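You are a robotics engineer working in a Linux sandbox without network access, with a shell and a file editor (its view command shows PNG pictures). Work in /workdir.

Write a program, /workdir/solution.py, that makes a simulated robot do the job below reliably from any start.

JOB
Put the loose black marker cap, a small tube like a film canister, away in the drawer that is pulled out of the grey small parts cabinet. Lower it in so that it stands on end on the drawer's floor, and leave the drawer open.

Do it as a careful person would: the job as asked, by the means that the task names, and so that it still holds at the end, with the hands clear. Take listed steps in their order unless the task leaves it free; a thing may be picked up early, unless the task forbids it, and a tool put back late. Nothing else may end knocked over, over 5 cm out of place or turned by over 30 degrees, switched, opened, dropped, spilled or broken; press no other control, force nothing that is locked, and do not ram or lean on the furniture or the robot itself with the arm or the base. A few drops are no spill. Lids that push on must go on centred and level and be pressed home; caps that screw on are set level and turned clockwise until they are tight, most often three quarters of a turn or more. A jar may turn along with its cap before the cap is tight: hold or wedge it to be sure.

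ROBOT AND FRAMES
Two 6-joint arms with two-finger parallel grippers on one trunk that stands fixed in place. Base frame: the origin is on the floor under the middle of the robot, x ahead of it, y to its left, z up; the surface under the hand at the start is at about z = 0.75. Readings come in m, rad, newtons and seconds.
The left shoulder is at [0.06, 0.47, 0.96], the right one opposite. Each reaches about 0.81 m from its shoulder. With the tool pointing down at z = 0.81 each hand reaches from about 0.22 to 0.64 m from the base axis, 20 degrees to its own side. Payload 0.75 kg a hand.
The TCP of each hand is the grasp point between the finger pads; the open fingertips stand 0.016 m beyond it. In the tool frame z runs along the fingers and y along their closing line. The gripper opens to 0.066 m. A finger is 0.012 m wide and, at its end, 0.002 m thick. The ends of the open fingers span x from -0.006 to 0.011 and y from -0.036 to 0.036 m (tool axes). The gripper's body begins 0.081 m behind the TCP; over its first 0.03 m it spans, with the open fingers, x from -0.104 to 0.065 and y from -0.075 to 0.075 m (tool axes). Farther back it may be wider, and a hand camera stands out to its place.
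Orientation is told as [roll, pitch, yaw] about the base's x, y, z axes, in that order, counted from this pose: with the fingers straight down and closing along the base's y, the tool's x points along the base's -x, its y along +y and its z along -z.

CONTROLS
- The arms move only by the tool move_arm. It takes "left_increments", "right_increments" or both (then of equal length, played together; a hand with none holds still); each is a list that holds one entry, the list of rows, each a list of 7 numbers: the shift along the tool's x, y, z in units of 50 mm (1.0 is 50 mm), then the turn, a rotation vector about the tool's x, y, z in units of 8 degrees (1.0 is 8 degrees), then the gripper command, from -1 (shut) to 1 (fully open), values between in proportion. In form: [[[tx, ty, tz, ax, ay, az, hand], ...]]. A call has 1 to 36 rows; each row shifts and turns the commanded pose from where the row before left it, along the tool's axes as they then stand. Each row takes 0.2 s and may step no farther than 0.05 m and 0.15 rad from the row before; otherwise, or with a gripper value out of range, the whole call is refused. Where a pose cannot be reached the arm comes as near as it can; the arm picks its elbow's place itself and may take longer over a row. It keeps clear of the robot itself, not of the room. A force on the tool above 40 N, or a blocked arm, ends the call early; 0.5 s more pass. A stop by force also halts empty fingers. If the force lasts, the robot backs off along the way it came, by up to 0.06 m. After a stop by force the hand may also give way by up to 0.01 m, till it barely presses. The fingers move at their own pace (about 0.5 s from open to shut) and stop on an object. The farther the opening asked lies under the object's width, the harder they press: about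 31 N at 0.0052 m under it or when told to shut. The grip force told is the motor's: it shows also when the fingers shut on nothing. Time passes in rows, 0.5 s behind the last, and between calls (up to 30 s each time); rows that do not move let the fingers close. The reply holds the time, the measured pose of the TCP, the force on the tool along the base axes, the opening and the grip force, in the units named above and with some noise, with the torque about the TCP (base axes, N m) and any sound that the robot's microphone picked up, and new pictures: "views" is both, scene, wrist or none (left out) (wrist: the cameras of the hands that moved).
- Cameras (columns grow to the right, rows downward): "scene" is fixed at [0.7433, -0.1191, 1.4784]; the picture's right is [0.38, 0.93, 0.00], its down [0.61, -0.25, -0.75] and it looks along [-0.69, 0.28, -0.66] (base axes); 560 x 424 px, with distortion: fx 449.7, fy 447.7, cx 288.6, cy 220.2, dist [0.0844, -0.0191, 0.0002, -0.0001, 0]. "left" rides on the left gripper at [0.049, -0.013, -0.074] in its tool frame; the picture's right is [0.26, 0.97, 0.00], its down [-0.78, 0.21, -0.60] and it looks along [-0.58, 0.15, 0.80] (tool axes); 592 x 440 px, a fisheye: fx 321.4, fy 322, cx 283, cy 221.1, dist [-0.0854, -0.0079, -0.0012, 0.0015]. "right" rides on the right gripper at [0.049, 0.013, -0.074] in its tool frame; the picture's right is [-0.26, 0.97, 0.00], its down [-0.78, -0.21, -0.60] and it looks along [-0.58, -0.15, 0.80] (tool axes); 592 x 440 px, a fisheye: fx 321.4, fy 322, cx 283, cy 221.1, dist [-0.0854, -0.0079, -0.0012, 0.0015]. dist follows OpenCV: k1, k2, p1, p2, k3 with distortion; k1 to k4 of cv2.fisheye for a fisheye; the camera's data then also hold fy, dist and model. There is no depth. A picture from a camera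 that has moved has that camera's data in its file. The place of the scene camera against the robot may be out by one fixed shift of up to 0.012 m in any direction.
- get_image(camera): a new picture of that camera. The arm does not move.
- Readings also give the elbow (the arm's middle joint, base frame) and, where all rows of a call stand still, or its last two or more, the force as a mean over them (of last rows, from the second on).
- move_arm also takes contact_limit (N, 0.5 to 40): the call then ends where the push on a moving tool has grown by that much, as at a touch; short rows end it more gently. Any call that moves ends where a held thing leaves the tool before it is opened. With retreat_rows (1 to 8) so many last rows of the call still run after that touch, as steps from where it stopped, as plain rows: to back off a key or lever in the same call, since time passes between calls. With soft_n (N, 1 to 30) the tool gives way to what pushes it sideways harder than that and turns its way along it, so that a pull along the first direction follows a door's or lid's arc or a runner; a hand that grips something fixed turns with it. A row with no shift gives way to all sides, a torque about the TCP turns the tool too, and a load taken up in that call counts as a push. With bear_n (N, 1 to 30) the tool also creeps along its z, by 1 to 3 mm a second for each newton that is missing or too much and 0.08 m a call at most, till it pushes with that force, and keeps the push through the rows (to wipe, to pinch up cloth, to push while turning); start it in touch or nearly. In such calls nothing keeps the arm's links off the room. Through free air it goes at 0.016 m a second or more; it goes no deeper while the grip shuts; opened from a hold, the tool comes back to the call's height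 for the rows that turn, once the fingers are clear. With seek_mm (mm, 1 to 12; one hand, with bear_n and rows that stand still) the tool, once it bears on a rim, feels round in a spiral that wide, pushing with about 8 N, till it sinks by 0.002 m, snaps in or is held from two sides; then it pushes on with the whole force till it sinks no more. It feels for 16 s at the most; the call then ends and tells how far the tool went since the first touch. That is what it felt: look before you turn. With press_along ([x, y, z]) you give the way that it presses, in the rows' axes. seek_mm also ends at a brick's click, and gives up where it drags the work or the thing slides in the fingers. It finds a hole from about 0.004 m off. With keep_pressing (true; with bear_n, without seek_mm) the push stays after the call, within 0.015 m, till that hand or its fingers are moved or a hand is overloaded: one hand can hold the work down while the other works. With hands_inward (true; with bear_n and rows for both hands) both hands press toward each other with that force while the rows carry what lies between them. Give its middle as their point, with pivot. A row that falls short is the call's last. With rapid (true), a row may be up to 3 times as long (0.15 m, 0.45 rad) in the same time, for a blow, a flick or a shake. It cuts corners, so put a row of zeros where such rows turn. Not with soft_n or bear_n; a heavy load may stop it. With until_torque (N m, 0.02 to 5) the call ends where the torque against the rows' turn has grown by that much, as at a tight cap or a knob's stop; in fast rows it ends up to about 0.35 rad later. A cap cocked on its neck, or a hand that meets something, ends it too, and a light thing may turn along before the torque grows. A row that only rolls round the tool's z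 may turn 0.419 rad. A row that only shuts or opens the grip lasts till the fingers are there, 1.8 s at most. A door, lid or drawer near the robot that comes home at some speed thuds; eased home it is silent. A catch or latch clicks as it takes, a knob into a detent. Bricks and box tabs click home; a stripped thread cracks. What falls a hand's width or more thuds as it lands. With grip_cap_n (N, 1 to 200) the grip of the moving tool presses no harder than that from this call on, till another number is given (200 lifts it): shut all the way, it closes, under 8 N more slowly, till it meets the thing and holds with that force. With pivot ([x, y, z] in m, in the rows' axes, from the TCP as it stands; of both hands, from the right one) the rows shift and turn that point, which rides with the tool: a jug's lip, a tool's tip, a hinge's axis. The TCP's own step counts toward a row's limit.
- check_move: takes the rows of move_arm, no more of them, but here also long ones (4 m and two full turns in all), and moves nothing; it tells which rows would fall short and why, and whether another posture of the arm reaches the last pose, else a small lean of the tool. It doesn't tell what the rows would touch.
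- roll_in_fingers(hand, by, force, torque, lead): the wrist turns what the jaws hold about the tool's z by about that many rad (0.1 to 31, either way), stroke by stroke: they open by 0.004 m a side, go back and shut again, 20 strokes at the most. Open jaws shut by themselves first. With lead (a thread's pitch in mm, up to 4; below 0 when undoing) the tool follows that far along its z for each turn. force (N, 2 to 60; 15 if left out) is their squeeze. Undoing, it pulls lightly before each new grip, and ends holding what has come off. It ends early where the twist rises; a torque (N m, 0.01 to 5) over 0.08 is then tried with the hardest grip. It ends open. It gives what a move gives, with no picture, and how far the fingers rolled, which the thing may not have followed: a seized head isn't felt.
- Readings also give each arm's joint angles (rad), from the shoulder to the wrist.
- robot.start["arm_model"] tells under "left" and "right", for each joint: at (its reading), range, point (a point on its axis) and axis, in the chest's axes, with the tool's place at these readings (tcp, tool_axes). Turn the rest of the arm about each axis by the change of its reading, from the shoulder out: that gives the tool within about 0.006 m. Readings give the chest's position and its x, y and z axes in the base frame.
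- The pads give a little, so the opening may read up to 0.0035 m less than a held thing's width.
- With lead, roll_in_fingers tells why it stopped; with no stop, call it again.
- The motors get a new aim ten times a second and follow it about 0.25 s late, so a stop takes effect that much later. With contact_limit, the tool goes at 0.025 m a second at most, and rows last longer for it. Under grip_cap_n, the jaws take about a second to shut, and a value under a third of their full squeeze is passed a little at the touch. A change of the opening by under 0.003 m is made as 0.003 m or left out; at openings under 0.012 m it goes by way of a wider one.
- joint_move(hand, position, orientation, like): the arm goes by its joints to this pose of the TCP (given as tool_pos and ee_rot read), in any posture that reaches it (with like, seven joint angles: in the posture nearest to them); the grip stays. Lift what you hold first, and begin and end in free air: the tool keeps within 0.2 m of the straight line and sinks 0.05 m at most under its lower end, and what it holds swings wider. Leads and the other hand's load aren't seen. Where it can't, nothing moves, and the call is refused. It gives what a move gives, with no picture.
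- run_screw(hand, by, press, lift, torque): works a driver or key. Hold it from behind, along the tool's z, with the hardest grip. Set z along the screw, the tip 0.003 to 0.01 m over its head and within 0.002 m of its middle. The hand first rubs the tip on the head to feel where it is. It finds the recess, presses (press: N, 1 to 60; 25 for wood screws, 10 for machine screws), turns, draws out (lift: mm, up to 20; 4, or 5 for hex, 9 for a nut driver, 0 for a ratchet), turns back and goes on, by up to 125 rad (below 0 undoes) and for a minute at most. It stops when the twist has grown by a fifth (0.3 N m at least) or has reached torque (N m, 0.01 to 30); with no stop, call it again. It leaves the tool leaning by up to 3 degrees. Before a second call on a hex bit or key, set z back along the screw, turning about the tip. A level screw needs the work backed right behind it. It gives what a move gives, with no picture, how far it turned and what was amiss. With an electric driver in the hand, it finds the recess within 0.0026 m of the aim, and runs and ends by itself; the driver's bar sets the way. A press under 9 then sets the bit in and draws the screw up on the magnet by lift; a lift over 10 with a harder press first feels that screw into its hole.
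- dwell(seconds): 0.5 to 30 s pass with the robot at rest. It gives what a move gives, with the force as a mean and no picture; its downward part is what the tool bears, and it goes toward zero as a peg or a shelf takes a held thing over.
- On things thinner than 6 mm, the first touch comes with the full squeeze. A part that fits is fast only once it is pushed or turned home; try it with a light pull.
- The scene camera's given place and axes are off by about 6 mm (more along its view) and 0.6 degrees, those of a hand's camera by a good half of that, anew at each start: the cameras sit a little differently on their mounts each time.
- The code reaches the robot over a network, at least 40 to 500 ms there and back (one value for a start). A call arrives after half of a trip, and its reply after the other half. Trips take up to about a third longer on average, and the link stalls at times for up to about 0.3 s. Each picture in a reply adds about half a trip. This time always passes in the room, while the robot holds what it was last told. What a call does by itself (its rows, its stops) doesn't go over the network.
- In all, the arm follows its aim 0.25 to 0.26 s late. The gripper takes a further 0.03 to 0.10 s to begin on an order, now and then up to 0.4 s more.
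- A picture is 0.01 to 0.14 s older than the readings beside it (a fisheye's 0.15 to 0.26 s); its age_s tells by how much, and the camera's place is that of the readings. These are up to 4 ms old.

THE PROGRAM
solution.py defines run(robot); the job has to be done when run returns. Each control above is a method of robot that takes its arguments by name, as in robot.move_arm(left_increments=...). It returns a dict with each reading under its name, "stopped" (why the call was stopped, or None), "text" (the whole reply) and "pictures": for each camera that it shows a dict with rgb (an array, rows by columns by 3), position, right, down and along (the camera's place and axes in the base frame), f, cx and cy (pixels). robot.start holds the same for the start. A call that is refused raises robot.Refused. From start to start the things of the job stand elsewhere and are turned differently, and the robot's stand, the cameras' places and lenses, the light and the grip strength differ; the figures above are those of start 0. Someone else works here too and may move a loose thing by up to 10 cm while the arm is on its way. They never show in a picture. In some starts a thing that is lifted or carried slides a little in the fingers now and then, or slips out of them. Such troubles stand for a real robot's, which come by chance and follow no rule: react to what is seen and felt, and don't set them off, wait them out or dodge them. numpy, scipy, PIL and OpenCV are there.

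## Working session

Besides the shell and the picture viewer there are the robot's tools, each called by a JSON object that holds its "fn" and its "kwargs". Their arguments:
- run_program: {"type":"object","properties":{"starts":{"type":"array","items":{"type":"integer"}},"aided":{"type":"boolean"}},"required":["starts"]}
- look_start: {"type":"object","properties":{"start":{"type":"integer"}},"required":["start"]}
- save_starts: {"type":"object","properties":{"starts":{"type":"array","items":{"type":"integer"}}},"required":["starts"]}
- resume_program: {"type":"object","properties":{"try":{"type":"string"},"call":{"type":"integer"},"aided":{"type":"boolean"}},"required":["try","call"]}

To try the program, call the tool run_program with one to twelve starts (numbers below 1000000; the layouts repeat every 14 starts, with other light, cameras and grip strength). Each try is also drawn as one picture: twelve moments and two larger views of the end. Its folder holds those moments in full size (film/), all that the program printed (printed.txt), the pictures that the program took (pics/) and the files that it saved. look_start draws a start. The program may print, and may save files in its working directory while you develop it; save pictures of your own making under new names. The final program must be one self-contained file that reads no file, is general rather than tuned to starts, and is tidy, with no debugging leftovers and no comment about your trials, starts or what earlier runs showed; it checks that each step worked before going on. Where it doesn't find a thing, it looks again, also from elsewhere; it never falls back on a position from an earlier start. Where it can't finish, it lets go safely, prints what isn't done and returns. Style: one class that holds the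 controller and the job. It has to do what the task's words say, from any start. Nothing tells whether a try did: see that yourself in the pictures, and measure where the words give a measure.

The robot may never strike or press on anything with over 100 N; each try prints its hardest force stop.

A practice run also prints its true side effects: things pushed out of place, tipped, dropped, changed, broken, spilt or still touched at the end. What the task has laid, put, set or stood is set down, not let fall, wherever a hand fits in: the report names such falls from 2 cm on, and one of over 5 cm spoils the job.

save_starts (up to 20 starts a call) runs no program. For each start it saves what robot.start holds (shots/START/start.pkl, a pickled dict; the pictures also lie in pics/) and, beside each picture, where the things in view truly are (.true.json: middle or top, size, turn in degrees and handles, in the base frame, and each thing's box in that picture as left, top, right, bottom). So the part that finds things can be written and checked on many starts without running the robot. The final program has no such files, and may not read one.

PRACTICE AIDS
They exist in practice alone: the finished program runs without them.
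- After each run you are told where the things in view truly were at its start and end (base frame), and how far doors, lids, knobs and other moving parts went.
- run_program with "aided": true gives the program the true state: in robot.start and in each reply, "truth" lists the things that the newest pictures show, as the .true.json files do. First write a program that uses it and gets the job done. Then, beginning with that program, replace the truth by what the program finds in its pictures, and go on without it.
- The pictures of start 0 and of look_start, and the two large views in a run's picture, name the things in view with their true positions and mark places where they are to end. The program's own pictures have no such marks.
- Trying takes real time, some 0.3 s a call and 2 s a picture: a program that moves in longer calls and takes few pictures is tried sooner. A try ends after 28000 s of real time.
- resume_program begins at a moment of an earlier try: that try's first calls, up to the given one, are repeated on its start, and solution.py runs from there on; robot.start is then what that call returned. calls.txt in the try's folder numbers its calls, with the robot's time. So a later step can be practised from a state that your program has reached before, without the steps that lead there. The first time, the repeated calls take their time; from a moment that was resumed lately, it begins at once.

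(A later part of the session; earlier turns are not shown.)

{"fn": "run_program", "kwargs": {"starts": [1,2,3,4,5,6,7], "aided": true}}

```text
start 1: the program ran to its end; ended at 184 s after 81 calls; force stops 0; side effects: none; picture: runs/006_start1/film.png
truly, at the start (base frame, m): marker cap middle [0.469, -0.06, 0.773], turned 90.0 degrees; upper right parts drawer middle [0.47, 0.176, 0.865], slid to 0.13 (shut 0.0, open 0.14); white thermo-hygrometer middle [0.649, 0.315, 0.96], turned 132.0 degrees; upper left parts drawer middle [0.6, 0.324, 0.865], slid to 0.0 (shut 0.0, open 0.14); grey small parts cabinet middle [0.609, 0.25, 0.837], turned 90.0 degrees
truly, at the end (base frame, m): marker cap middle [0.436, 0.172, 0.868], turned 152.0 degrees; upper right parts drawer middle [0.473, 0.176, 0.865], slid to 0.1274 (shut 0.0, open 0.14); dark red crate middle [0.57, -0.48, 0.86], turned 90.0 degrees; white thermo-hygrometer middle [0.649, 0.315, 0.96], turned 132.0 degrees; upper left parts drawer middle [0.6, 0.324, 0.865], slid to 0.0 (shut 0.0, open 0.14); blue crate middle [0.519, 0.61, 0.852], turned 90.0 degrees
truly, parts that move: upper right parts drawer slides from 0 (shut) to 140 (open) mm: 130 at the start, 127.3 to 130 on the way, 127.4 at the end; upper left parts drawer slides from 0 (shut) to 140 (open) mm: 0 at the start, 0 to 0 on the way, 0 at the end; lower left parts drawer slides from 0 (shut) to 140 (open) mm: 0 at the start, 0 to 0 on the way, 0 at the end; lower right parts drawer slides from 0 (shut) to 140 (open) mm: 0 at the start, 0 to 0 on the way, 0 at the end
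 [0.6 0.3 57.3] (0.0s)
145   track_cabinet: True q0.90 n55 s0.6 at[507.4 174.4 750.0] rot[0.0 0.0 0.4] dz1.8 tw[-0.7 1.1 0.1] (0.1s)
148     move left at[435.0 173.5 973.3] err[-0.3 -0.3 0.4] q[0.7 0.4 1.4 -0.1 1.3 0.7] F[1.2, -1.2, -3.1] w0.0167
151     move left at[434.9 173.1 921.8] err[-0.4 -0.7 2.4] q[0.7 0.4 1.5 -0.1 1.2 0.7] F[-0.2, -0.8, -0.7] w0.0167
151   look: #23 left w0.0167 TRUE [0.431, 0.175, 0.911] tilt 2 (0.1s)
151   fit_held_cap: q1.00 n37 s0.5 c[5.1 0.3 10.5] axis[-5.2 -0.1 -57.1] world[430.8 173.3 910.8] [-0.6 0.2 57.3] (0.0s)
154     move left at[435.9 172.4 889.6] err[-0.4 -1.3 1.1] q[0.7 0.5 1.5 -0.1 1.1 0.8] F[2.7, -1.8, -2.2] w0.0167
154   look: #24 left w0.0167 TRUE [0.432, 0.174, 0.879] tilt 1 (0.1s)
154   fit_held_cap: q1.00 n37 s0.6 c[4.8 0.4 10.8] axis[-5.5 0.1 -57.0] world[432.0 172.7 878.4] [0.3 0.2 57.3] (0.0s)
157     press left at[436.1 172.5 886.4] err[0.2 0.1 0.8] q[0.7 0.5 1.5 -0.1 1.1 0.8] F[-1.9, 2.9, -1.9] w0.0167
159     press left at[435.9 172.1 883.4] err[-0.2 -0.4 1.0] q[0.7 0.5 1.5 -0.1 1.1 0.8] F[-3.4, 2.5, -1.7] w0.0167
161     press left at[436.4 171.7 879.6] err[0.5 -0.4 0.2] q[0.7 0.5 1.5 -0.1 1.0 0.8] F[-3.0, 2.5, -2.7] w0.0167
163     press left at[437.8 171.5 879.7] err[1.4 -0.2 4.1] q[0.7 0.5 1.5 -0.1 1.0 0.8] F[-1.1, 2.2, 1.0] w0.0167
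165     press left at[439.1 171.0 879.8] err[1.3 -0.5 4.1] q[0.7 0.5 1.5 -0.1 1.0 0.8] F[-4.7, 4.2, -0.3] w0.0167
165   touch_down: ended 1.1 mm over expected TRUE [0.435, 0.172, 0.869] tilt 2 (0.0s)
167   set_fingers: left 0.038 -> 0.0377 0.1N at[439.2 170.8 880.6] TRUE [0.436, 0.172, 0.868] tilt 0 (0.0s)
171     move left at[438.3 171.5 972.9] err[-0.9 0.7 -1.2] q[0.7 0.4 1.4 -0.1 1.3 0.7] F[-5.8, 4.1, -4.9] w0.0377
171   put_down: e0.37 [0.4329 0.1735 0.8445] yaw 2 standing True (0.4s)
171 > inspect_cap left
174     move left at[417.3 186.5 1008.2] err[0.9 -0.1 0.7] q[0.7 0.3 1.3 0.0 1.5 -0.0] F[2.8, -0.7, -1.0] w0.0377
177   set_fingers: left 0.066 -> 0.0658 0.0N at[417.3 186.3 1008.5] TRUE [0.436, 0.172, 0.868] tilt 0 (0.0s)
177   look: #25 left w0.0658 TRUE [0.436, 0.172, 0.868] tilt 0 (0.1s)
177   search_cap: left S q1.00 n56 s1.5 at[438.1 168.8 867.5] rot[0.0 0.0 0.0] dz3.2 tw[-0.1 0.4 0.1] others  (0.4s)
180     move left at[415.8 186.9 1080.7] err[-1.5 0.6 0.7] q[0.7 0.3 1.1 0.0 1.7 -0.0] F[-5.5, 4.0, -6.0] w0.0658
184     move left at[297.6 399.8 1114.1] err[-2.4 0.2 4.1] q[0.3 -0.4 1.8 0.0 1.7 0.3] F[1.1, 0.0, -0.1] w0.0658
The cap stands in the open drawer.

start 2: the program ran to its end; ended at 86 s after 49 calls; force stops 0; side effects: none; picture: runs/006_start2/film.png
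truly, at the start (base frame, m): marker cap middle [0.37, -0.04, 0.773], turned 90.0 degrees; upper right parts drawer middle [0.371, 0.196, 0.865], slid to 0.13 (shut 0.0, open 0.14); white thermo-hygrometer middle [0.55, 0.335, 0.96], turned 132.0 degrees; upper left parts drawer middle [0.501, 0.344, 0.865], slid to 0.0 (shut 0.0, open 0.14); grey small parts cabinet middle [0.51, 0.27, 0.837], turned 90.0 degrees; lower right parts drawer middle [0.501, 0.196, 0.78], slid to 0.0 (shut 0.0, open 0.14); lower left parts drawer middle [0.501, 0.344, 0.78], slid to 0.0 (shut 0.0, open 0.14)
truly, at the end (base frame, m): marker cap middle [0.35, 0.195, 0.868], turned 146.0 degrees; upper right parts drawer middle [0.378, 0.196, 0.865], slid to 0.1234 (shut 0.0, open 0.14); white thermo-hygrometer middle [0.55, 0.335, 0.96], turned 132.0 degrees; upper left parts drawer middle [0.501, 0.344, 0.865], slid to 0.0 (shut 0.0, open 0.14); dark red crate middle [0.52, -0.53, 0.86], turned 90.0 degrees; blue crate middle [0.42, 0.63, 0.852], turned 90.0 degrees; grey small parts cabinet middle [0.51, 0.27, 0.837], turned 90.0 degrees; lower left parts drawer middle [0.501, 0.344, 0.78], slid to 0.0 (shut 0.0, open 0.14); lower right parts drawer middle [0.501, 0.196, 0.78], slid to 0.0 (shut 0.0, open 0.14)
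truly, parts that move: upper right parts drawer slides from 0 (shut) to 140 (open) mm: 130 at the start, 123.3 to 130 on the way, 123.4 at the end; upper left parts drawer slides from 0 (shut) to 140 (open) mm: 0 at the start, 0 to 0 on the way, 0 at the end; lower right parts drawer slides from 0 (shut) to 140 (open) mm: 0 at the start, 0 to 0 on the way, 0 at the end; lower left parts drawer slides from 0 (shut) to 140 (open) mm: 0 at the start, 0 to 0 on the way, 0 at the end
-55.2] world[342.9 196.2 966.9] [-0.1 0.8 57.3] (0.0s)
54   track_cabinet: True q0.95 n73 s0.9 at[407.5 196.3 750.0] rot[0.0 0.0 1.6] dz0.1 tw[-1.1 -0.0 0.4] (0.1s)
56     move left at[340.9 194.4 979.4] err[-0.5 0.3 2.2] q[0.9 0.0 1.9 -0.2 1.1 0.9] F[-1.4, 1.9, -3.3] w0.0168
58     move left at[342.0 193.7 924.5] err[0.6 -0.4 0.8] q[0.9 0.1 2.0 -0.2 0.9 0.9] F[6.4, -7.8, 2.5] w0.0168
58   look: #14 left w0.0168 TRUE [0.343, 0.195, 0.908] tilt 2 (0.1s)
58   fit_held_cap: q0.87 n34 s0.3 c[4.2 0.4 16.0] axis[-14.6 0.3 -55.4] world[342.3 194.2 908.0] [-1.1 0.3 57.3] (0.0s)
60     move left at[342.5 194.9 894.7] err[0.3 0.9 0.7] q[0.9 0.1 2.0 -0.2 0.8 0.9] F[-1.8, 3.8, -4.1] w0.0168
60   look: #15 left w0.0168 TRUE [0.343, 0.196, 0.879] tilt 1 (0.1s)
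60   fit_held_cap: q0.90 n35 s0.4 c[4.1 0.5 16.1] axis[-14.7 0.0 -55.4] world[342.7 195.5 878.1] [0.1 -0.3 57.3] (0.0s)
62     press left at[342.6 195.2 890.7] err[0.1 0.3 0.0] q[0.9 0.2 2.0 -0.2 0.8 0.9] F[-3.4, 5.3, -4.4] w0.0168
64     press left at[342.5 194.9 887.5] err[-0.1 -0.3 0.8] q[0.9 0.2 2.0 -0.2 0.8 1.0] F[3.3, -5.0, -0.4] w0.0168
66     press left at[343.4 194.9 884.8] err[0.9 0.0 1.3] q[0.9 0.2 2.0 -0.2 0.8 1.0] F[3.2, -1.0, -1.4] w0.0168
67     press left at[346.0 194.6 884.7] err[2.6 -0.3 3.9] q[0.9 0.2 2.0 -0.3 0.8 1.0] F[0.8, -1.3, 5.0] w0.0168
69     press left at[348.7 194.1 884.8] err[2.7 -0.5 4.1] q[0.9 0.2 2.0 -0.3 0.8 1.0] F[-1.7, 2.4, 1.4] w0.0168
69   touch_down: ended 0.7 mm over expected TRUE [0.35, 0.195, 0.869] tilt 2 (0.0s)
71   set_fingers: left 0.038 -> 0.0385 0.0N at[349.2 194.3 885.1] TRUE [0.35, 0.195, 0.868] tilt 0 (0.0s)
74     move left at[348.1 194.7 979.9] err[-1.1 0.4 1.3] q[0.9 0.0 1.8 -0.2 1.1 0.9] F[0.8, -1.9, -0.4] w0.0385
74   put_down: e0.74 [0.3427 0.1951 0.8445] yaw -4 standing True (0.5s)
74 > inspect_cap left
78     move left at[327.3 208.9 1006.1] err[-0.4 -0.8 -1.4] q[0.8 0.1 1.7 0.0 1.4 -0.0] F[1.3, -2.0, -2.6] w0.0385
80   set_fingers: left 0.066 -> 0.0655 0.1N at[327.3 208.8 1006.2] TRUE [0.35, 0.195, 0.868] tilt 0 (0.0s)
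80   look: #16 left w0.0655 TRUE [0.35, 0.195, 0.868] tilt 0 (0.1s)
80   search_cap: left S q1.00 n58 s1.6 at[352.5 192.0 867.5] rot[0.0 0.0 0.0] dz1.7 tw[-1.4 -0.5 0.4] others  (0.7s)
83     move left at[327.4 209.3 1081.3] err[0.1 0.5 1.3] q[0.8 0.0 1.5 0.0 1.6 0.0] F[-5.6, 5.3, -7.0] w0.0655
86     move left at[296.7 400.0 1112.9] err[-3.3 0.6 2.9] q[0.3 -0.4 1.8 0.0 1.7 0.3] F[3.7, -2.0, 4.7] w0.0655
The cap stands in the open drawer.

start 3: the program ran to its end; ended at 103 s after 55 calls; force stops 0; side effects: none; picture: runs/006_start3/film.png
truly, at the start (base frame, m): marker cap middle [0.42, -0.202, 0.773], turned 90.0 degrees; upper right parts drawer middle [0.421, 0.034, 0.865], slid to 0.13 (shut 0.0, open 0.14); white thermo-hygrometer middle [0.6, 0.173, 0.96], turned 132.0 degrees; upper left parts drawer middle [0.551, 0.182, 0.865], slid to 0.0 (shut 0.0, open 0.14); grey small parts cabinet middle [0.56, 0.108, 0.837], turned 90.0 degrees; lower left parts drawer middle [0.551, 0.182, 0.78], slid to 0.0 (shut 0.0, open 0.14)
truly, at the end (base frame, m): marker cap middle [0.397, 0.022, 0.868], turned 130.0 degrees; upper right parts drawer middle [0.425, 0.034, 0.865], slid to 0.1263 (shut 0.0, open 0.14); blue crate middle [0.47, 0.468, 0.852], turned 90.0 degrees; dark red crate middle [0.57, -0.53, 0.86], turned 90.0 degrees; white thermo-hygrometer middle [0.6, 0.173, 0.96], turned 132.0 degrees; upper left parts drawer middle [0.551, 0.182, 0.865], slid to 0.0 (shut 0.0, open 0.14)
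truly, parts that move: upper right parts drawer slides from 0 (shut) to 140 (open) mm: 130 at the start, 126.3 to 130 on the way, 126.3 at the end; upper left parts drawer slides from 0 (shut) to 140 (open) mm: 0 at the start, 0 to 0 on the way, 0 at the end; lower left parts drawer slides from 0 (shut) to 140 (open) mm: 0 at the start, 0 to 0 on the way, 0 at the end; lower right parts drawer slides from 0 (shut) to 140 (open) mm: 0 at the start, 0 to 0 on the way, 0 at the end
w0.0167
71     move right at[392.8 29.8 975.4] err[-0.1 0.4 -4.7] q[1.0 0.7 0.9 0.1 1.2 -0.3] F[1.0, 1.4, -4.2] w0.0167
74     move right at[393.5 30.2 931.7] err[0.6 0.8 5.1] q[1.0 0.7 1.0 0.1 1.1 -0.3] F[-1.6, -0.2, -0.9] w0.0167
75     move right at[393.5 28.8 928.3] err[0.6 -0.6 1.7] q[1.0 0.7 1.0 0.1 1.1 -0.3] F[2.8, 5.3, -0.1] w0.0167
75   look: #15 right w0.0167 TRUE [0.395, 0.022, 0.91] tilt 1 (0.1s)
75   fit_held_cap: q0.78 n35 s0.4 c[6.9 -0.7 17.5] axis[-19.2 -0.6 -54.0] world[394.2 28.2 909.4] [0.2 -0.6 57.3] (0.2s)
78     move right at[393.2 30.6 899.7] err[0.2 0.3 3.4] q[1.0 0.7 1.1 0.1 1.0 -0.3] F[-8.9, -12.8, -4.1] w0.0167
79     move right at[392.7 31.2 896.3] err[-0.3 0.9 -0.0] q[1.0 0.7 1.1 0.1 1.0 -0.3] F[8.3, 12.1, 1.5] w0.0167
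79   look: #16 right w0.0167 TRUE [0.394, 0.024, 0.878] tilt 0 (0.1s)
79   fit_held_cap: q0.76 n35 s3.1 c[7.4 -0.8 16.8] axis[-18.4 -0.1 -54.3] world[393.4 29.7 877.9] [-0.6 -1.0 57.3] (0.3s)
81     press right at[392.4 29.0 890.0] err[-0.3 -2.2 -2.3] q[1.0 0.7 1.1 0.1 1.0 -0.3] F[-7.5, -10.6, -5.7] w0.0167
83     press right at[392.0 28.7 886.8] err[-0.4 -0.3 0.8] q[1.0 0.7 1.1 0.1 1.0 -0.3] F[7.8, 12.8, 1.6] w0.0167
84     press right at[394.6 28.7 886.6] err[2.6 -0.0 3.8] q[1.0 0.7 1.1 0.1 1.0 -0.4] F[13.8, 18.1, 5.5] w0.0167
86     press right at[395.5 28.6 886.5] err[0.9 -0.1 3.9] q[1.0 0.7 1.1 0.1 1.0 -0.4] F[-8.8, -12.4, -2.7] w0.0167
86   touch_down: ended 0.6 mm over expected TRUE [0.397, 0.022, 0.869] tilt 1 (0.0s)
88   set_fingers: right 0.038 -> 0.0376 0.0N at[395.6 28.7 886.9] TRUE [0.397, 0.022, 0.868] tilt 0 (0.0s)
91     move right at[394.9 28.2 974.5] err[-0.7 -0.5 -5.9] q[1.0 0.7 0.9 0.1 1.2 -0.3] F[0.0, 0.3, -4.1] w0.0376
91   put_down: e2.94 [0.395  0.0287 0.8445] yaw 76 standing True (1.2s)
91 > inspect_cap right
94     move right at[355.8 -28.1 994.9] err[-1.5 -0.7 3.0] q[1.0 0.4 1.3 -0.1 1.1 0.1] F[8.0, 12.4, 3.8] w0.0376
96   set_fingers: right 0.066 -> 0.066 0.0N at[355.8 -28.5 994.5] TRUE [0.397, 0.022, 0.868] tilt 0 (0.0s)
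96   look: #17 right w0.066 TRUE [0.397, 0.022, 0.868] tilt 0 (0.1s)
96   search_cap: right S q1.00 n64 s1.0 at[401.3 34.6 867.5] rot[0.0 0.0 0.0] dz4.2 tw[-2.3 -0.5 -2.8] others L0.72 L0.69 L0.67 (0.7s)
99     move right at[355.3 -29.5 1079.6] err[-0.5 -1.0 -0.4] q[1.0 0.4 1.0 -0.0 1.4 0.1] F[-5.0, -7.4, -9.2] w0.066
103     move right at[296.6 -401.4 1115.1] err[-3.4 -1.9 5.1] q[0.3 -0.4 1.8 -0.0 1.7 0.4] F[-5.6, 0.0, -7.3] w0.066
The cap stands in the open drawer.

start 4: the program ran to its end; ended at 175 s after 88 calls; force stops 0; side effects: none; picture: runs/006_start4/film.png
truly, at the start (base frame, m): marker cap middle [0.553, -0.06, 0.773], turned 90.0 degrees; upper right parts drawer middle [0.554, 0.176, 0.865], slid to 0.13 (shut 0.0, open 0.14)
truly, at the end (base frame, m): marker cap middle [0.529, 0.176, 0.868], turned 163.0 degrees; upper right parts drawer middle [0.555, 0.176, 0.865], slid to 0.129 (shut 0.0, open 0.14); dark red crate middle [0.52, -0.48, 0.86], turned 90.0 degrees
truly, parts that move: upper right parts drawer slides from 0 (shut) to 140 (open) mm: 130 at the start, 128.7 to 130 on the way, 129 at the end; upper left parts drawer slides from 0 (shut) to 140 (open) mm: 0 at the start, 0 to 0 on the way, 0 at the end; lower left parts drawer slides from 0 (shut) to 140 (open) mm: 0 at the start, 0 to 0 on the way, 0 at the end; lower right parts drawer slides from 0 (shut) to 140 (open) mm: 0 at the start, 0 to 0 on the way, 0 at the end
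ilt 1 (0.1s)
142   fit_held_cap: q1.00 n38 s2.0 c[1.5 0.5 12.9] axis[-12.3 0.3 -56.0] world[530.0 173.9 960.6] [2.8 -0.3 57.2] (0.0s)
142   track_cabinet: True q0.94 n68 s0.8 at[592.7 173.3 750.0] rot[0.0 0.0 1.5] dz0.8 tw[0.1 1.9 -0.1] (0.1s)
144     move left at[527.8 171.5 973.2] err[1.7 0.1 -0.7] q[0.6 0.6 1.1 -0.1 1.3 0.4] F[15.4, -10.4, 4.8] w0.0169
147     move left at[525.2 171.2 923.2] err[-0.9 -0.1 2.8] q[0.6 0.6 1.2 -0.1 1.1 0.4] F[4.6, -4.5, 0.4] w0.0169
147   look: #24 left w0.0169 TRUE [0.525, 0.176, 0.911] tilt 3 (0.0s)
147   fit_held_cap: q0.89 n34 s0.6 c[2.8 0.7 11.9] axis[-10.6 0.1 -56.3] world[525.3 171.9 911.0] [-2.0 0.4 57.3] (0.0s)
150     move left at[528.2 171.3 889.1] err[0.3 0.5 -0.6] q[0.6 0.6 1.2 -0.1 1.1 0.4] F[7.8, -4.5, 0.5] w0.0169
150   look: #25 left w0.0169 TRUE [0.527, 0.176, 0.877] tilt 1 (0.1s)
150   fit_held_cap: q1.00 n38 s0.5 c[2.8 0.7 11.6] axis[-11.3 0.1 -56.2] world[527.7 172.1 877.2] [0.9 -0.3 57.3] (0.0s)
152     press left at[528.7 171.7 884.8] err[0.5 0.4 -0.3] q[0.6 0.6 1.2 -0.1 1.1 0.4] F[13.3, -8.3, 1.9] w0.0169
154     press left at[527.2 172.4 880.6] err[-1.5 0.7 -0.2] q[0.6 0.6 1.2 -0.1 1.1 0.4] F[-6.4, 4.9, -2.5] w0.0169
155     press left at[527.7 172.1 880.3] err[0.5 -0.3 3.7] q[0.6 0.6 1.2 -0.1 1.1 0.4] F[-11.9, 7.6, -1.6] w0.0169
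157     press left at[529.3 171.7 880.4] err[1.6 -0.4 4.1] q[0.6 0.6 1.2 -0.1 1.1 0.4] F[-0.8, 0.2, 2.0] w0.0169
157   touch_down: ended 0.9 mm over expected TRUE [0.528, 0.176, 0.869] tilt 2 (0.0s)
159   set_fingers: left 0.038 -> 0.0378 0.1N at[529.4 171.3 880.5] TRUE [0.529, 0.176, 0.868] tilt 0 (0.0s)
163     move left at[528.1 171.5 973.6] err[-1.3 0.2 -0.4] q[0.6 0.6 1.0 -0.1 1.3 0.4] F[5.6, -3.6, 2.5] w0.0378
163   put_down: e0.88 [0.5281 0.1743 0.8445] yaw -12 standing True (0.4s)
163 > inspect_cap left
166     move left at[490.4 200.0 1004.2] err[0.3 1.6 2.5] q[0.6 0.4 1.3 -0.0 1.3 -0.0] F[-0.4, 0.4, -2.4] w0.0378
168   set_fingers: left 0.066 -> 0.0659 0.1N at[490.4 200.4 1004.6] TRUE [0.529, 0.176, 0.868] tilt 0 (0.0s)
168   look: #26 left w0.0659 TRUE [0.529, 0.176, 0.868] tilt 0 (0.0s)
168   search_cap: left S q1.00 n60 s1.3 at[532.1 173.0 867.5] rot[0.0 0.0 0.0] dz1.7 tw[0.3 1.2 -0.2] others  (0.2s)
171     move left at[490.8 198.3 1081.4] err[0.4 -2.1 1.4] q[0.6 0.4 1.0 -0.0 1.6 -0.0] F[9.7, -6.0, 6.1] w0.0659
175     move left at[295.8 399.9 1115.5] err[-4.2 0.3 5.5] q[0.3 -0.4 1.8 -0.0 1.7 0.3] F[-6.1, 2.5, -5.3] w0.0659
The cap stands in the open drawer.

start 5: the program ran to its end; ended at 87 s after 49 calls; force stops 0; side effects: none; picture: runs/006_start5/film.png
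truly, at the start (base frame, m): marker cap middle [0.37, -0.233, 0.773], turned 90.0 degrees; upper right parts drawer middle [0.371, 0.003, 0.865], slid to 0.13 (shut 0.0, open 0.14); white thermo-hygrometer middle [0.55, 0.142, 0.96], turned 132.0 degrees; upper left parts drawer middle [0.501, 0.151, 0.865], slid to 0.0 (shut 0.0, open 0.14); grey small parts cabinet middle [0.51, 0.077, 0.837], turned 90.0 degrees; lower right parts drawer middle [0.501, 0.003, 0.78], slid to 0.0 (shut 0.0, open 0.14); lower left parts drawer middle [0.501, 0.151, 0.78], slid to 0.0 (shut 0.0, open 0.14); dark red crate middle [0.52, -0.58, 0.86], turned 90.0 degrees
truly, at the end (base frame, m): marker cap middle [0.35, -0.008, 0.868], turned 151.0 degrees; upper right parts drawer middle [0.374, 0.003, 0.865], slid to 0.1269 (shut 0.0, open 0.14); blue crate middle [0.42, 0.437, 0.852], turned 90.0 degrees; dark red crate middle [0.52, -0.58, 0.86], turned 90.0 degrees; white thermo-hygrometer middle [0.55, 0.142, 0.96], turned 132.0 degrees; upper left parts drawer middle [0.501, 0.151, 0.865], slid to 0.0 (shut 0.0, open 0.14)
truly, parts that move: upper right parts drawer slides from 0 (shut) to 140 (open) mm: 130 at the start, 126.9 to 130 on the way, 126.9 at the end; upper left parts drawer slides from 0 (shut) to 140 (open) mm: 0 at the start, 0 to 0 on the way, 0 at the end; lower right parts drawer slides from 0 (shut) to 140 (open) mm: 0 at the start, 0 to 0 on the way, 0 at the end; lower left parts drawer slides from 0 (shut) to 140 (open) mm: 0 at the start, 0 to 0 on the way, 0 at the end
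4, 1.046] tilt 0 (0.1s)
53   track_cabinet: True q0.83 n107 s0.7 at[412.2 0.3 750.0] rot[0.0 0.0 -0.3] dz-0.9 tw[1.1 -0.5 0.2] (0.0s)
56     move right at[347.2 -9.1 970.5] err[0.6 -0.8 -0.9] q[1.0 0.6 0.9 0.1 1.5 -0.8] F[-10.0, -15.7, -7.7] w0.0167
57     move right at[347.0 -9.0 972.9] err[0.4 -0.7 1.5] q[1.0 0.6 0.9 0.1 1.5 -0.8] F[3.4, 4.1, 2.8] w0.0167
60     move right at[347.2 -8.3 916.2] err[0.6 -0.0 -1.7] q[1.0 0.7 1.1 0.1 1.3 -0.8] F[-2.2, -4.6, -3.9] w0.0167
60   look: #15 right w0.0167 TRUE [0.347, -0.01, 0.906] tilt 2 (0.1s)
60   fit_held_cap: q0.86 n32 s0.7 c[2.5 -0.3 9.7] axis[-9.1 -0.2 -56.6] world[347.6 -9.4 906.3] [0.4 1.0 57.3] (0.0s)
62     move right at[346.3 -7.9 886.9] err[-0.2 0.6 -0.5] q[1.0 0.7 1.2 0.1 1.2 -0.8] F[2.6, 3.6, 0.2] w0.0167
62   look: #16 right w0.0167 TRUE [0.346, -0.009, 0.877] tilt 1 (0.1s)
62   fit_held_cap: q0.82 n32 s0.9 c[1.8 -0.7 10.8] axis[-10.2 -0.0 -56.4] world[347.0 -7.9 876.0] [-0.3 1.0 57.3] (0.3s)
64     press right at[346.5 -8.2 882.5] err[0.2 -0.3 -0.4] q[1.0 0.7 1.2 0.1 1.2 -0.8] F[-2.8, -5.7, -2.2] w0.0167
66     press right at[346.5 -7.7 878.8] err[-0.0 0.5 0.3] q[1.0 0.7 1.2 0.1 1.2 -0.8] F[-1.5, -3.0, -1.4] w0.0167
68     press right at[347.9 -6.7 878.4] err[1.4 1.0 3.6] q[1.0 0.7 1.2 0.1 1.2 -0.8] F[0.9, 3.5, 3.5] w0.0167
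69     press right at[349.5 -6.4 878.9] err[1.6 0.3 4.5] q[1.0 0.7 1.2 0.1 1.2 -0.8] F[-2.2, -6.2, -0.3] w0.0167
69   touch_down: ended 0.5 mm over expected TRUE [0.349, -0.007, 0.869] tilt 1 (0.0s)
71   set_fingers: right 0.038 -> 0.0385 0.1N at[349.3 -6.5 879.2] TRUE [0.35, -0.008, 0.868] tilt 0 (0.0s)
75     move right at[350.3 -6.7 967.2] err[1.0 -0.2 -5.5] q[1.0 0.6 0.9 0.1 1.5 -0.8] F[3.8, 5.4, -1.1] w0.0385
75   put_down: e0.98 [ 0.3424 -0.0093  0.8445] yaw 99 standing True (1.2s)
75 > inspect_cap right
78     move right at[318.5 -48.8 1000.1] err[-0.4 -1.1 -1.6] q[1.0 0.4 1.3 0.0 1.3 -0.0] F[-6.3, -10.9, -9.1] w0.0385
80   set_fingers: right 0.066 -> 0.0657 0.0N at[318.1 -48.2 1000.7] TRUE [0.35, -0.008, 0.868] tilt 0 (0.0s)
80   look: #17 right w0.0657 TRUE [0.35, -0.008, 0.868] tilt 0 (0.1s)
80   search_cap: right S q1.00 n62 s1.8 at[353.7 -6.6 867.5] rot[0.0 0.0 0.0] dz1.1 tw[1.0 -1.2 0.2] others  (0.5s)
83     move right at[317.7 -49.1 1081.3] err[-0.4 -0.9 1.3] q[1.0 0.4 1.0 0.0 1.6 -0.0] F[-4.7, -6.7, -5.2] w0.0657
87     move right at[297.1 -400.3 1114.0] err[-2.9 -0.7 4.0] q[0.3 -0.4 1.8 0.0 1.7 0.3] F[-2.7, 0.4, -2.2] w0.0657
The cap stands in the open drawer.

start 6: the program ran to its end; ended at 127 s after 54 calls; force stops 0; side effects: none; picture: runs/006_start6/film.png
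truly, at the start (base frame, m): marker cap middle [0.341, -0.16, 0.773], turned 90.0 degrees; upper right parts drawer middle [0.342, 0.076, 0.865], slid to 0.13 (shut 0.0, open 0.14); white thermo-hygrometer middle [0.521, 0.215, 0.96], turned 132.0 degrees; upper left parts drawer middle [0.472, 0.224, 0.865], slid to 0.0 (shut 0.0, open 0.14); grey small parts cabinet middle [0.481, 0.15, 0.837], turned 90.0 degrees; lower right parts drawer middle [0.472, 0.076, 0.78], slid to 0.0 (shut 0.0, open 0.14); lower left parts drawer middle [0.472, 0.224, 0.78], slid to 0.0 (shut 0.0, open 0.14)
truly, at the end (base frame, m): marker cap middle [0.316, 0.064, 0.868], turned 126.0 degrees; upper right parts drawer middle [0.345, 0.076, 0.865], slid to 0.1272 (shut 0.0, open 0.14); blue crate middle [0.391, 0.51, 0.852], turned 90.0 degrees; white thermo-hygrometer middle [0.521, 0.215, 0.96], turned 132.0 degrees; upper left parts drawer middle [0.472, 0.224, 0.865], slid to 0.0 (shut 0.0, open 0.14); dark red crate middle [0.57, -0.58, 0.86], turned 90.0 degrees; lower left parts drawer middle [0.472, 0.224, 0.78], slid to 0.0 (shut 0.0, open 0.14); grey small parts cabinet middle [0.481, 0.15, 0.837], turned 90.0 degrees
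truly, parts that move: upper right parts drawer slides from 0 (shut) to 140 (open) mm: 130 at the start, 127.2 to 130 on the way, 127.2 at the end; upper left parts drawer slides from 0 (shut) to 140 (open) mm: 0 at the start, 0 to 0 on the way, 0 at the end; lower right parts drawer slides from 0 (shut) to 140 (open) mm: 0 at the start, 0 to 0 on the way, 0 at the end; lower left parts drawer slides from 0 (shut) to 140 (open) mm: 0 at the start, 0 to 0 on the way, 0 at the end
-0.5] F[-0.5, -1.2, -3.6] w0.017
88     move right at[317.2 57.5 978.0] err[0.6 0.6 -1.3] q[1.0 0.5 1.1 0.3 1.0 -0.5] F[10.1, 14.9, 4.3] w0.017
91     move right at[317.4 57.6 927.6] err[0.8 0.7 1.8] q[1.0 0.6 1.3 0.3 0.9 -0.5] F[0.0, 0.1, -0.5] w0.017
91   look: #15 right w0.017 TRUE [0.313, 0.063, 0.91] tilt 8 (0.1s)
91   fit_held_cap: q1.00 n44 s1.1 c[5.0 -0.5 18.4] axis[-21.7 -0.2 -53.0] world[318.6 61.6 909.0] [-1.2 -5.4 57.0] (0.0s)
94     move right at[318.2 58.0 898.8] err[1.0 -1.5 2.4] q[1.1 0.7 1.2 0.2 1.0 -0.5] F[-1.4, -3.7, 0.8] w0.017
94   look: #16 right w0.017 TRUE [0.314, 0.061, 0.882] tilt 3 (0.1s)
94   fit_held_cap: q0.73 n33 s1.7 c[5.8 -0.1 16.7] axis[-21.3 -0.5 -53.2] world[318.5 58.9 881.2] [0.4 -0.6 57.3] (0.3s)
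97     press right at[318.0 57.6 895.7] err[-0.2 -0.4 0.9] q[1.1 0.7 1.2 0.2 1.0 -0.5] F[5.5, 9.7, 1.6] w0.017
99     press right at[318.3 58.1 891.6] err[0.3 0.5 -0.1] q[1.1 0.7 1.2 0.2 0.9 -0.5] F[0.4, 0.5, -1.3] w0.017
101     press right at[317.4 57.2 887.8] err[-0.9 -0.9 0.2] q[1.1 0.7 1.2 0.2 0.9 -0.5] F[-7.9, -14.1, -2.3] w0.017
103     press right at[318.1 57.5 885.8] err[0.7 0.3 2.0] q[1.1 0.7 1.2 0.2 0.9 -0.5] F[-8.1, -13.4, -1.6] w0.017
105     press right at[319.7 58.8 885.6] err[1.6 1.3 3.8] q[1.0 0.7 1.2 0.2 0.9 -0.5] F[-4.3, -7.6, 0.2] w0.017
107     press right at[320.7 60.0 885.6] err[1.0 1.2 4.0] q[1.0 0.7 1.2 0.2 0.9 -0.5] F[1.2, 0.3, 1.4] w0.017
107   touch_down: ended 0.5 mm over expected TRUE [0.316, 0.064, 0.869] tilt 1 (0.1s)
109   set_fingers: right 0.038 -> 0.0379 0.1N at[320.3 60.0 885.3] TRUE [0.316, 0.064, 0.868] tilt 0 (0.0s)
113     move right at[319.9 60.8 975.7] err[-0.4 0.8 -3.1] q[1.1 0.6 1.0 0.2 1.2 -0.4] F[2.4, 2.9, 0.3] w0.0379
113   put_down: e2.05 [0.316  0.0614 0.8445] yaw 84 standing True (1.1s)
113 > inspect_cap right
116     move right at[295.5 19.5 1000.7] err[-1.0 -1.4 -1.0] q[1.1 0.6 1.0 0.0 1.4 0.0] F[-2.4, -5.4, -5.2] w0.0379
119   set_fingers: right 0.066 -> 0.0659 0.1N at[295.2 18.8 999.7] TRUE [0.316, 0.064, 0.868] tilt 0 (0.0s)
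119   look: #17 right w0.0659 TRUE [0.316, 0.064, 0.868] tilt 0 (0.1s)
119   search_cap: right S q1.00 n60 s2.3 at[316.2 61.5 867.5] rot[0.0 0.0 0.0] dz1.2 tw[2.4 -1.1 -2.4] others  (0.4s)
122     move right at[283.3 -8.7 1082.1] err[1.1 -0.5 2.1] q[1.1 0.5 0.9 0.0 1.6 0.0] F[-9.1, -16.7, -11.6] w0.0659
127     move right at[297.3 -399.1 1116.1] err[-2.7 0.3 6.1] q[0.3 -0.4 1.8 0.0 1.7 0.3] F[-0.8, 0.8, 2.0] w0.0659
The cap stands in the open drawer.

start 7: the program ran to its end; ended at 165 s after 90 calls; force stops 0; side effects: none; picture: runs/006_start7/film.png
truly, at the start (base frame, m): marker cap middle [0.417, -0.11, 0.773], turned 90.0 degrees; upper right parts drawer middle [0.418, 0.126, 0.865], slid to 0.13 (shut 0.0, open 0.14); white thermo-hygrometer middle [0.597, 0.265, 0.96], turned 132.0 degrees; upper left parts drawer middle [0.548, 0.274, 0.865], slid to 0.0 (shut 0.0, open 0.14); grey small parts cabinet middle [0.557, 0.2, 0.837], turned 90.0 degrees
truly, at the end (base frame, m): marker cap middle [0.393, 0.124, 0.868], turned -130.0 degrees; upper right parts drawer middle [0.423, 0.126, 0.865], slid to 0.1257 (shut 0.0, open 0.14); blue crate middle [0.467, 0.56, 0.852], turned 90.0 degrees; white thermo-hygrometer middle [0.597, 0.265, 0.96], turned 132.0 degrees; dark red crate middle [0.52, -0.53, 0.86], turned 90.0 degrees; upper left parts drawer middle [0.548, 0.274, 0.865], slid to 0.0 (shut 0.0, open 0.14); lower left parts drawer middle [0.548, 0.274, 0.78], slid to 0.0 (shut 0.0, open 0.14); grey small parts cabinet middle [0.557, 0.2, 0.837], turned 90.0 degrees
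truly, parts that move: upper right parts drawer slides from 0 (shut) to 140 (open) mm: 130 at the start, 125.7 to 130 on the way, 125.7 at the end; upper left parts drawer slides from 0 (shut) to 140 (open) mm: 0 at the start, 0 to 0 on the way, 0 at the end; lower left parts drawer slides from 0 (shut) to 140 (open) mm: 0 at the start, 0 to 0 on the way, 0 at the end; lower right parts drawer slides from 0 (shut) to 140 (open) mm: 0 at the start, 0 to 0 on the way, 0 at the end
 (0.1s)
134     move left at[392.2 126.2 980.0] err[-0.1 1.0 5.0] q[0.8 0.4 1.2 -0.0 1.5 0.7] F[0.0, 0.6, -0.5] w0.0168
136     move left at[391.5 124.6 977.4] err[-0.8 -0.6 2.3] q[0.8 0.4 1.2 -0.0 1.5 0.7] F[2.0, -2.1, -0.1] w0.0168
138     move left at[392.5 125.9 921.7] err[0.2 0.7 0.1] q[0.8 0.5 1.4 -0.0 1.3 0.7] F[-3.8, 4.5, -3.3] w0.0168
138   look: #25 left w0.0168 TRUE [0.389, 0.126, 0.909] tilt 1 (0.1s)
138   fit_held_cap: q1.00 n36 s0.6 c[1.6 0.2 14.7] axis[-1.7 0.2 -57.3] world[391.1 126.3 906.9] [0.9 -0.1 57.3] (0.0s)
140     move left at[392.1 124.2 892.0] err[0.5 -1.2 -0.3] q[0.8 0.5 1.4 -0.0 1.2 0.7] F[5.7, -7.9, 1.8] w0.0168
140   look: #26 left w0.0168 TRUE [0.389, 0.124, 0.879] tilt 2 (0.1s)
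140   fit_held_cap: q1.00 n36 s0.6 c[2.1 0.5 14.0] axis[-1.1 0.1 -57.3] world[390.5 124.9 877.9] [-0.5 -0.0 57.3] (0.0s)
142     press left at[392.2 124.2 888.3] err[0.1 0.0 0.3] q[0.8 0.5 1.4 -0.0 1.2 0.7] F[-4.3, 4.3, -3.3] w0.0168
144     press left at[392.0 124.6 884.6] err[-0.2 0.4 0.3] q[0.8 0.5 1.4 -0.0 1.2 0.7] F[-4.2, 4.4, -2.1] w0.0168
145     press left at[391.5 125.1 881.7] err[-0.5 0.5 1.1] q[0.8 0.5 1.4 -0.0 1.2 0.7] F[-3.9, 3.4, -2.0] w0.0168
147     press left at[393.5 124.7 881.7] err[2.0 -0.4 4.0] q[0.8 0.5 1.4 -0.0 1.2 0.7] F[1.2, 0.2, 1.5] w0.0168
148     press left at[395.6 124.8 881.9] err[2.1 0.1 4.2] q[0.8 0.5 1.4 -0.0 1.2 0.7] F[1.5, -0.4, 0.2] w0.0168
148   touch_down: ended 0.4 mm over expected TRUE [0.393, 0.125, 0.869] tilt 2 (0.0s)
150   set_fingers: left 0.038 -> 0.0378 0.1N at[395.4 124.9 881.4] TRUE [0.393, 0.124, 0.868] tilt 0 (0.0s)
154     move left at[395.2 125.5 973.4] err[-0.2 0.6 -1.5] q[0.8 0.4 1.3 -0.0 1.4 0.7] F[7.9, -8.4, 2.3] w0.0378
154   put_down: e0.36 [0.3898 0.1255 0.8445] yaw -6 standing True (0.5s)
154 > inspect_cap left
157     move left at[374.4 140.9 1006.7] err[-0.9 0.3 -0.8] q[0.8 0.3 1.3 -0.0 1.5 -0.0] F[1.6, -3.4, 0.2] w0.0378
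159   set_fingers: left 0.066 -> 0.0657 0.1N at[374.8 140.5 1006.6] TRUE [0.393, 0.124, 0.868] tilt 0 (0.0s)
159   look: #27 left w0.0657 TRUE [0.393, 0.124, 0.868] tilt 0 (0.0s)
159   search_cap: left S q1.00 n58 s2.6 at[395.0 122.5 867.5] rot[0.0 0.0 0.0] dz3.8 tw[0.2 -1.4 -0.3] others L0.74 L0.70 L0.69 (0.3s)
161     move left at[374.3 141.2 1082.5] err[-0.5 0.7 2.5] q[0.8 0.4 1.0 -0.0 1.8 -0.0] F[1.8, -1.6, 1.1] w0.0657
165     move left at[297.6 400.7 1114.5] err[-2.4 1.1 4.5] q[0.3 -0.4 1.8 0.0 1.7 0.3] F[-3.1, 0.5, -2.6] w0.0657
The cap stands in the open drawer.
```

```bash
cd /workdir && for s in 1 2 3 4 5 6 7; do echo "== $s"; grep -E "Trying|fit_held|touch_down|track_cab|search_cap.*none|SOUND|plan_" runs/006_start$s/printed.txt | sed -E 's/ world.*//; s/ at\[[^]]*\] rot\[[^]]*\]//' | cut -c1-130; done
```

```text
== 1
13   track_cabinet: True q0.98 n176 s1.0 dz1.9 tw[0.3 1.1 -0.0] (0.1s)
13   search_cap: left none (0.5s)
13   search_cap: right none (0.3s)
13   plan_onto_mat: e1.04 [ 0.3  -0.    0.75] yaw 63 standing True (8.3s)
13   plan_grasp: right e0.13 direct False toolz[12.3 12.3 -98.5] x[-69.8 -69.5 -17.4] (10.0s)
42   plan_onto_mat: e1.09 [ 0.3  -0.    0.75] yaw 63 standing True (0.4s)
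42   plan_grasp: right e0.16 direct False toolz[18.2 18.4 -96.6] x[-67.8 -68.8 -25.9] (2.1s)
62   fit_held_cap: q1.00 n39 s0.6 c[4.3 -0.3 14.0] axis[-14.9 0.2 -55.3]
62   plan_onto_mat: e1.09 [ 0.3  -0.    0.75] yaw 63 standing True (0.4s)
66   fit_held_cap: q1.00 n43 s1.3 c[5.4 -1.1 13.7] axis[-14.3 0.5 -55.5]
72   fit_held_cap: q1.00 n40 s0.9 c[4.2 -0.6 14.7] axis[-15.4 0.3 -55.2]
87   touch_down: ended -1.0 mm over expected TRUE [0.306, 0.0, 0.773] tilt 2 (0.1s)
97   plan_grasp: left e0.39 direct True toolz[0.0 0.0 -100.0] x[-13.5 99.1 0.0] (3.2s)
116   plan_grasp: left e0.44 direct True toolz[6.4 -5.9 -99.6] x[-73.5 67.3 -8.7] (3.0s)
138   fit_held_cap: q1.00 n36 s1.1 c[4.5 0.7 9.8] axis[-4.9 -0.2 -57.1]
145   fit_held_cap: q0.94 n34 s0.8 c[4.3 0.1 11.5] axis[-5.6 -0.0 -57.0]
145   track_cabinet: True q0.90 n55 s0.6 dz1.8 tw[-0.7 1.1 0.1] (0.1s)
151   fit_held_cap: q1.00 n37 s0.5 c[5.1 0.3 10.5] axis[-5.2 -0.1 -57.1]
154   fit_held_cap: q1.00 n37 s0.6 c[4.8 0.4 10.8] axis[-5.5 0.1 -57.0]
165   touch_down: ended 1.1 mm over expected TRUE [0.435, 0.172, 0.869] tilt 2 (0.0s)
== 2
14   track_cabinet: True q0.98 n179 s0.7 dz-0.6 tw[-0.9 0.5 0.3] (0.1s)
14   search_cap: left none (0.5s)
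14   plan_grasp: left e0.64 direct True toolz[2.3 -8.4 -99.6] x[-26.3 96.1 -8.7] (2.5s)
28   plan_grasp: left e1.08 direct True toolz[13.4 -22.1 -96.6] x[-50.1 82.6 -25.9] (2.0s)
47   fit_held_cap: q1.00 n37 s0.7 c[4.2 -0.5 15.6] axis[-15.0 0.2 -55.3]
54   fit_held_cap: q1.00 n39 s1.5 c[3.6 0.4 15.8] axis[-15.4 0.3 -55.2]
54   track_cabinet: True q0.95 n73 s0.9 dz0.1 tw[-1.1 -0.0 0.4] (0.1s)
58   fit_held_cap: q0.87 n34 s0.3 c[4.2 0.4 16.0] axis[-14.6 0.3 -55.4]
60   fit_held_cap: q0.90 n35 s0.4 c[4.1 0.5 16.1] axis[-14.7 0.0 -55.4]
69   touch_down: ended 0.7 mm over expected TRUE [0.35, 0.195, 0.869] tilt 2 (0.0s)
== 3
10   track_cabinet: True q0.92 n158 s1.5 dz-0.0 tw[-2.7 -1.7 0.9] (0.1s)
10   search_cap: left none (0.4s)
10   search_cap: right none (0.2s)
10   plan_onto_mat: e4.16 [ 0.3  -0.12  0.75] yaw 116 standing True (5.1s)
10   plan_grasp: right e3.42 direct True toolz[40.7 11.3 -90.6] x[-87.3 -24.3 -42.3] (6.6s)
31   track_cabinet: True q0.84 n141 s2.0 dz3.4 tw[-2.2 1.2 -2.7] (0.1s)
38   plan_onto_mat: e4.15 [ 0.3  -0.12  0.75] yaw 116 standing True (0.6s)
38   plan_grasp: right e2.55 direct True toolz[27.4 20.5 -94.0] x[-75.2 -56.3 -34.2] (2.1s)
57   fit_held_cap: q1.00 n44 s1.0 c[7.1 -0.5 15.3] axis[-18.5 0.1 -54.2]
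57   plan_onto_mat: e4.25 [ 0.3  -0.12  0.75] yaw 56 standing True (2.4s)
66   fit_held_cap: q0.80 n35 s3.9 c[6.3 -0.8 18.0] axis[-19.7 -0.2 -53.8]
66   track_cabinet: True q0.79 n59 s2.6 dz4.7 tw[-2.6 0.1 -2.7] (0.1s)
75   fit_held_cap: q0.78 n35 s0.4 c[6.9 -0.7 17.5] axis[-19.2 -0.6 -54.0]
79   fit_held_cap: q0.76 n35 s3.1 c[7.4 -0.8 16.8] axis[-18.4 -0.1 -54.3]
86   touch_down: ended 0.6 mm over expected TRUE [0.397, 0.022, 0.869] tilt 1 (0.0s)
== 4
16   track_cabinet: True q0.99 n178 s0.7 dz0.4 tw[0.6 1.6 -0.1] (0.1s)
16   search_cap: left none (0.4s)
16   search_cap: right none (0.4s)
16   plan_grasp: right e0.56 direct False toolz[32.5 27.0 -90.6] x[-69.7 -57.9 -42.3] (0.4s)
33   plan_grasp: right e0.62 direct False toolz[38.7 31.6 -86.6] x[-67.1 -54.8 -50.0] (0.3s)
53   fit_held_cap: q1.00 n46 s0.6 c[7.1 0.1 17.1] axis[-27.9 -0.2 -50.0]
53   plan_onto_mat: e2.08 [ 0.33 -0.    0.75] yaw 60 standing True (7.5s)
64   fit_held_cap: q0.87 n40 s1.5 c[7.0 -0.2 16.1] axis[-28.5 -0.4 -49.7]
68   fit_held_cap: q0.89 n42 s1.4 c[6.9 0.2 16.5] axis[-29.0 -0.3 -49.4]
80   touch_down: ended 0.3 mm over expected TRUE [0.328, 0.007, 0.773] tilt 2 (0.1s)
90   plan_grasp: left e0.98 direct True toolz[8.6 -15.1 -98.5] x[-48.9 85.5 -17.4] (2.3s)
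108   plan_grasp: left e1.01 direct True toolz[8.6 -15.1 -98.5] x[-48.9 85.5 -17.4] (2.4s)
135   fit_held_cap: q0.98 n45 s2.5 c[3.9 1.7 10.5] axis[-9.3 -0.0 -56.5]
142   fit_held_cap: q1.00 n38 s2.0 c[1.5 0.5 12.9] axis[-12.3 0.3 -56.0]
142   track_cabinet: True q0.94 n68 s0.8 dz0.8 tw[0.1 1.9 -0.1] (0.1s)
147   fit_held_cap: q0.89 n34 s0.6 c[2.8 0.7 11.9] axis[-10.6 0.1 -56.3]
150   fit_held_cap: q1.00 n38 s0.5 c[2.8 0.7 11.6] axis[-11.3 0.1 -56.2]
157   touch_down: ended 0.9 mm over expected TRUE [0.528, 0.176, 0.869] tilt 2 (0.0s)
== 5
10   track_cabinet: True q0.95 n157 s2.4 dz-2.2 tw[2.0 -0.3 -4.2] (0.1s)
10   plan_grasp: right e2.03 direct False toolz[-19.6 64.0 -74.3] x[-21.8 71.0 66.9] (0.2s)
26   plan_grasp: right e1.04 direct True toolz[13.8 10.5 -98.5] x[-78.3 -59.7 -17.4] (1.9s)
42   fit_held_cap: q1.00 n36 s0.4 c[3.2 0.1 10.2] axis[-9.7 -0.0 -56.5]
49   fit_held_cap: q0.68 n25 s0.7 c[2.7 -0.3 10.1] axis[-8.6 0.3 -56.7]
49   track_cabinet: False q0.95 n157 s2.4 dz-2.2 tw[2.0 -0.3 -4.2] (0.1s)
53   track_cabinet: True q0.83 n107 s0.7 dz-0.9 tw[1.1 -0.5 0.2] (0.0s)
60   fit_held_cap: q0.86 n32 s0.7 c[2.5 -0.3 9.7] axis[-9.1 -0.2 -56.6]
62   fit_held_cap: q0.82 n32 s0.9 c[1.8 -0.7 10.8] axis[-10.2 -0.0 -56.4]
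69   touch_down: ended 0.5 mm over expected TRUE [0.349, -0.007, 0.869] tilt 1 (0.0s)
== 6
14   track_cabinet: True q0.92 n155 s1.8 dz1.4 tw[-0.8 -0.0 1.2] (0.1s)
14   plan_onto_mat: e2.76 [ 0.27 -0.12  0.75] yaw 39 standing True (5.6s)
14   plan_grasp: right e2.19 direct True toolz[23.4 24.9 -94.0] x[-64.3 -68.5 -34.2] (7.1s)
39   track_cabinet: True q0.87 n143 s1.8 dz2.1 tw[2.6 -0.6 -2.6] (0.1s)
48   plan_onto_mat: e2.79 [ 0.27 -0.12  0.75] yaw 19 standing True (0.6s)
48   plan_grasp: right e2.30 direct True toolz[23.0 25.3 -94.0] x[-63.3 -69.5 -34.2] (2.2s)
72   fit_held_cap: q1.00 n43 s0.7 c[6.8 -0.4 15.7] axis[-19.1 -0.0 -54.0]
72   plan_onto_mat: e2.99 [ 0.27 -0.12  0.75] yaw 59 standing True (0.6s)
81   fit_held_cap: q0.70 n33 s2.3 c[4.0 -0.7 18.6] axis[-26.5 -0.7 -50.8]
81   track_cabinet: True q0.87 n53 s2.4 dz-0.7 tw[2.3 0.4 -2.4] (0.1s)
91   fit_held_cap: q1.00 n44 s1.1 c[5.0 -0.5 18.4] axis[-21.7 -0.2 -53.0]
94   fit_held_cap: q0.73 n33 s1.7 c[5.8 -0.1 16.7] axis[-21.3 -0.5 -53.2]
107   touch_down: ended 0.5 mm over expected TRUE [0.316, 0.064, 0.869] tilt 1 (0.1s)
== 7
11   track_cabinet: True q0.97 n187 s1.4 dz0.5 tw[0.4 -0.6 -0.3] (0.1s)
11   search_cap: left none (0.8s)
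11   plan_grasp: right e0.04 direct False toolz[0.0 0.0 -100.0] x[-91.2 -41.1 0.0] (1.3s)
28   plan_grasp: right e0.03 direct False toolz[0.0 0.0 -100.0] x[-71.6 -69.8 0.0] (1.3s)
51   fit_held_cap: q1.00 n34 s0.6 c[2.8 -0.3 10.0] axis[1.0 0.2 -57.3]
51   plan_onto_mat: e1.23 [ 0.27 -0.03  0.75] yaw 105 standing True (8.0s)
68   fit_held_cap: q1.00 n34 s1.5 c[1.0 0.5 13.0] axis[-0.8 -0.1 -57.3]
71   fit_held_cap: q1.00 n35 s0.3 c[0.8 0.6 13.7] axis[-1.4 -0.2 -57.3]
81   touch_down: ended -3.1 mm over expected TRUE [0.264, -0.014, 0.774] tilt 4 (0.1s)
90   plan_grasp: left e0.57 direct True toolz[0.5 -8.7 -99.6] x[-5.6 99.5 -8.7] (2.9s)
108   plan_grasp: left e0.50 direct True toolz[0.0 0.0 -100.0] x[-5.0 99.9 0.0] (2.9s)
126   fit_held_cap: q0.97 n35 s1.5 c[2.5 -0.9 12.7] axis[-1.8 0.5 -57.3]
133   fit_held_cap: q0.94 n34 s2.1 c[2.1 0.3 14.0] axis[-0.8 0.1 -57.3]
133   track_cabinet: True q0.94 n66 s1.4 dz1.3 tw[0.8 -0.0 -0.3] (0.1s)
138   fit_held_cap: q1.00 n36 s0.6 c[1.6 0.2 14.7] axis[-1.7 0.2 -57.3]
140   fit_held_cap: q1.00 n36 s0.6 c[2.1 0.5 14.0] axis[-1.1 0.1 -57.3]
148   touch_down: ended 0.4 mm over expected TRUE [0.393, 0.125, 0.869] tilt 2 (0.0s)
```

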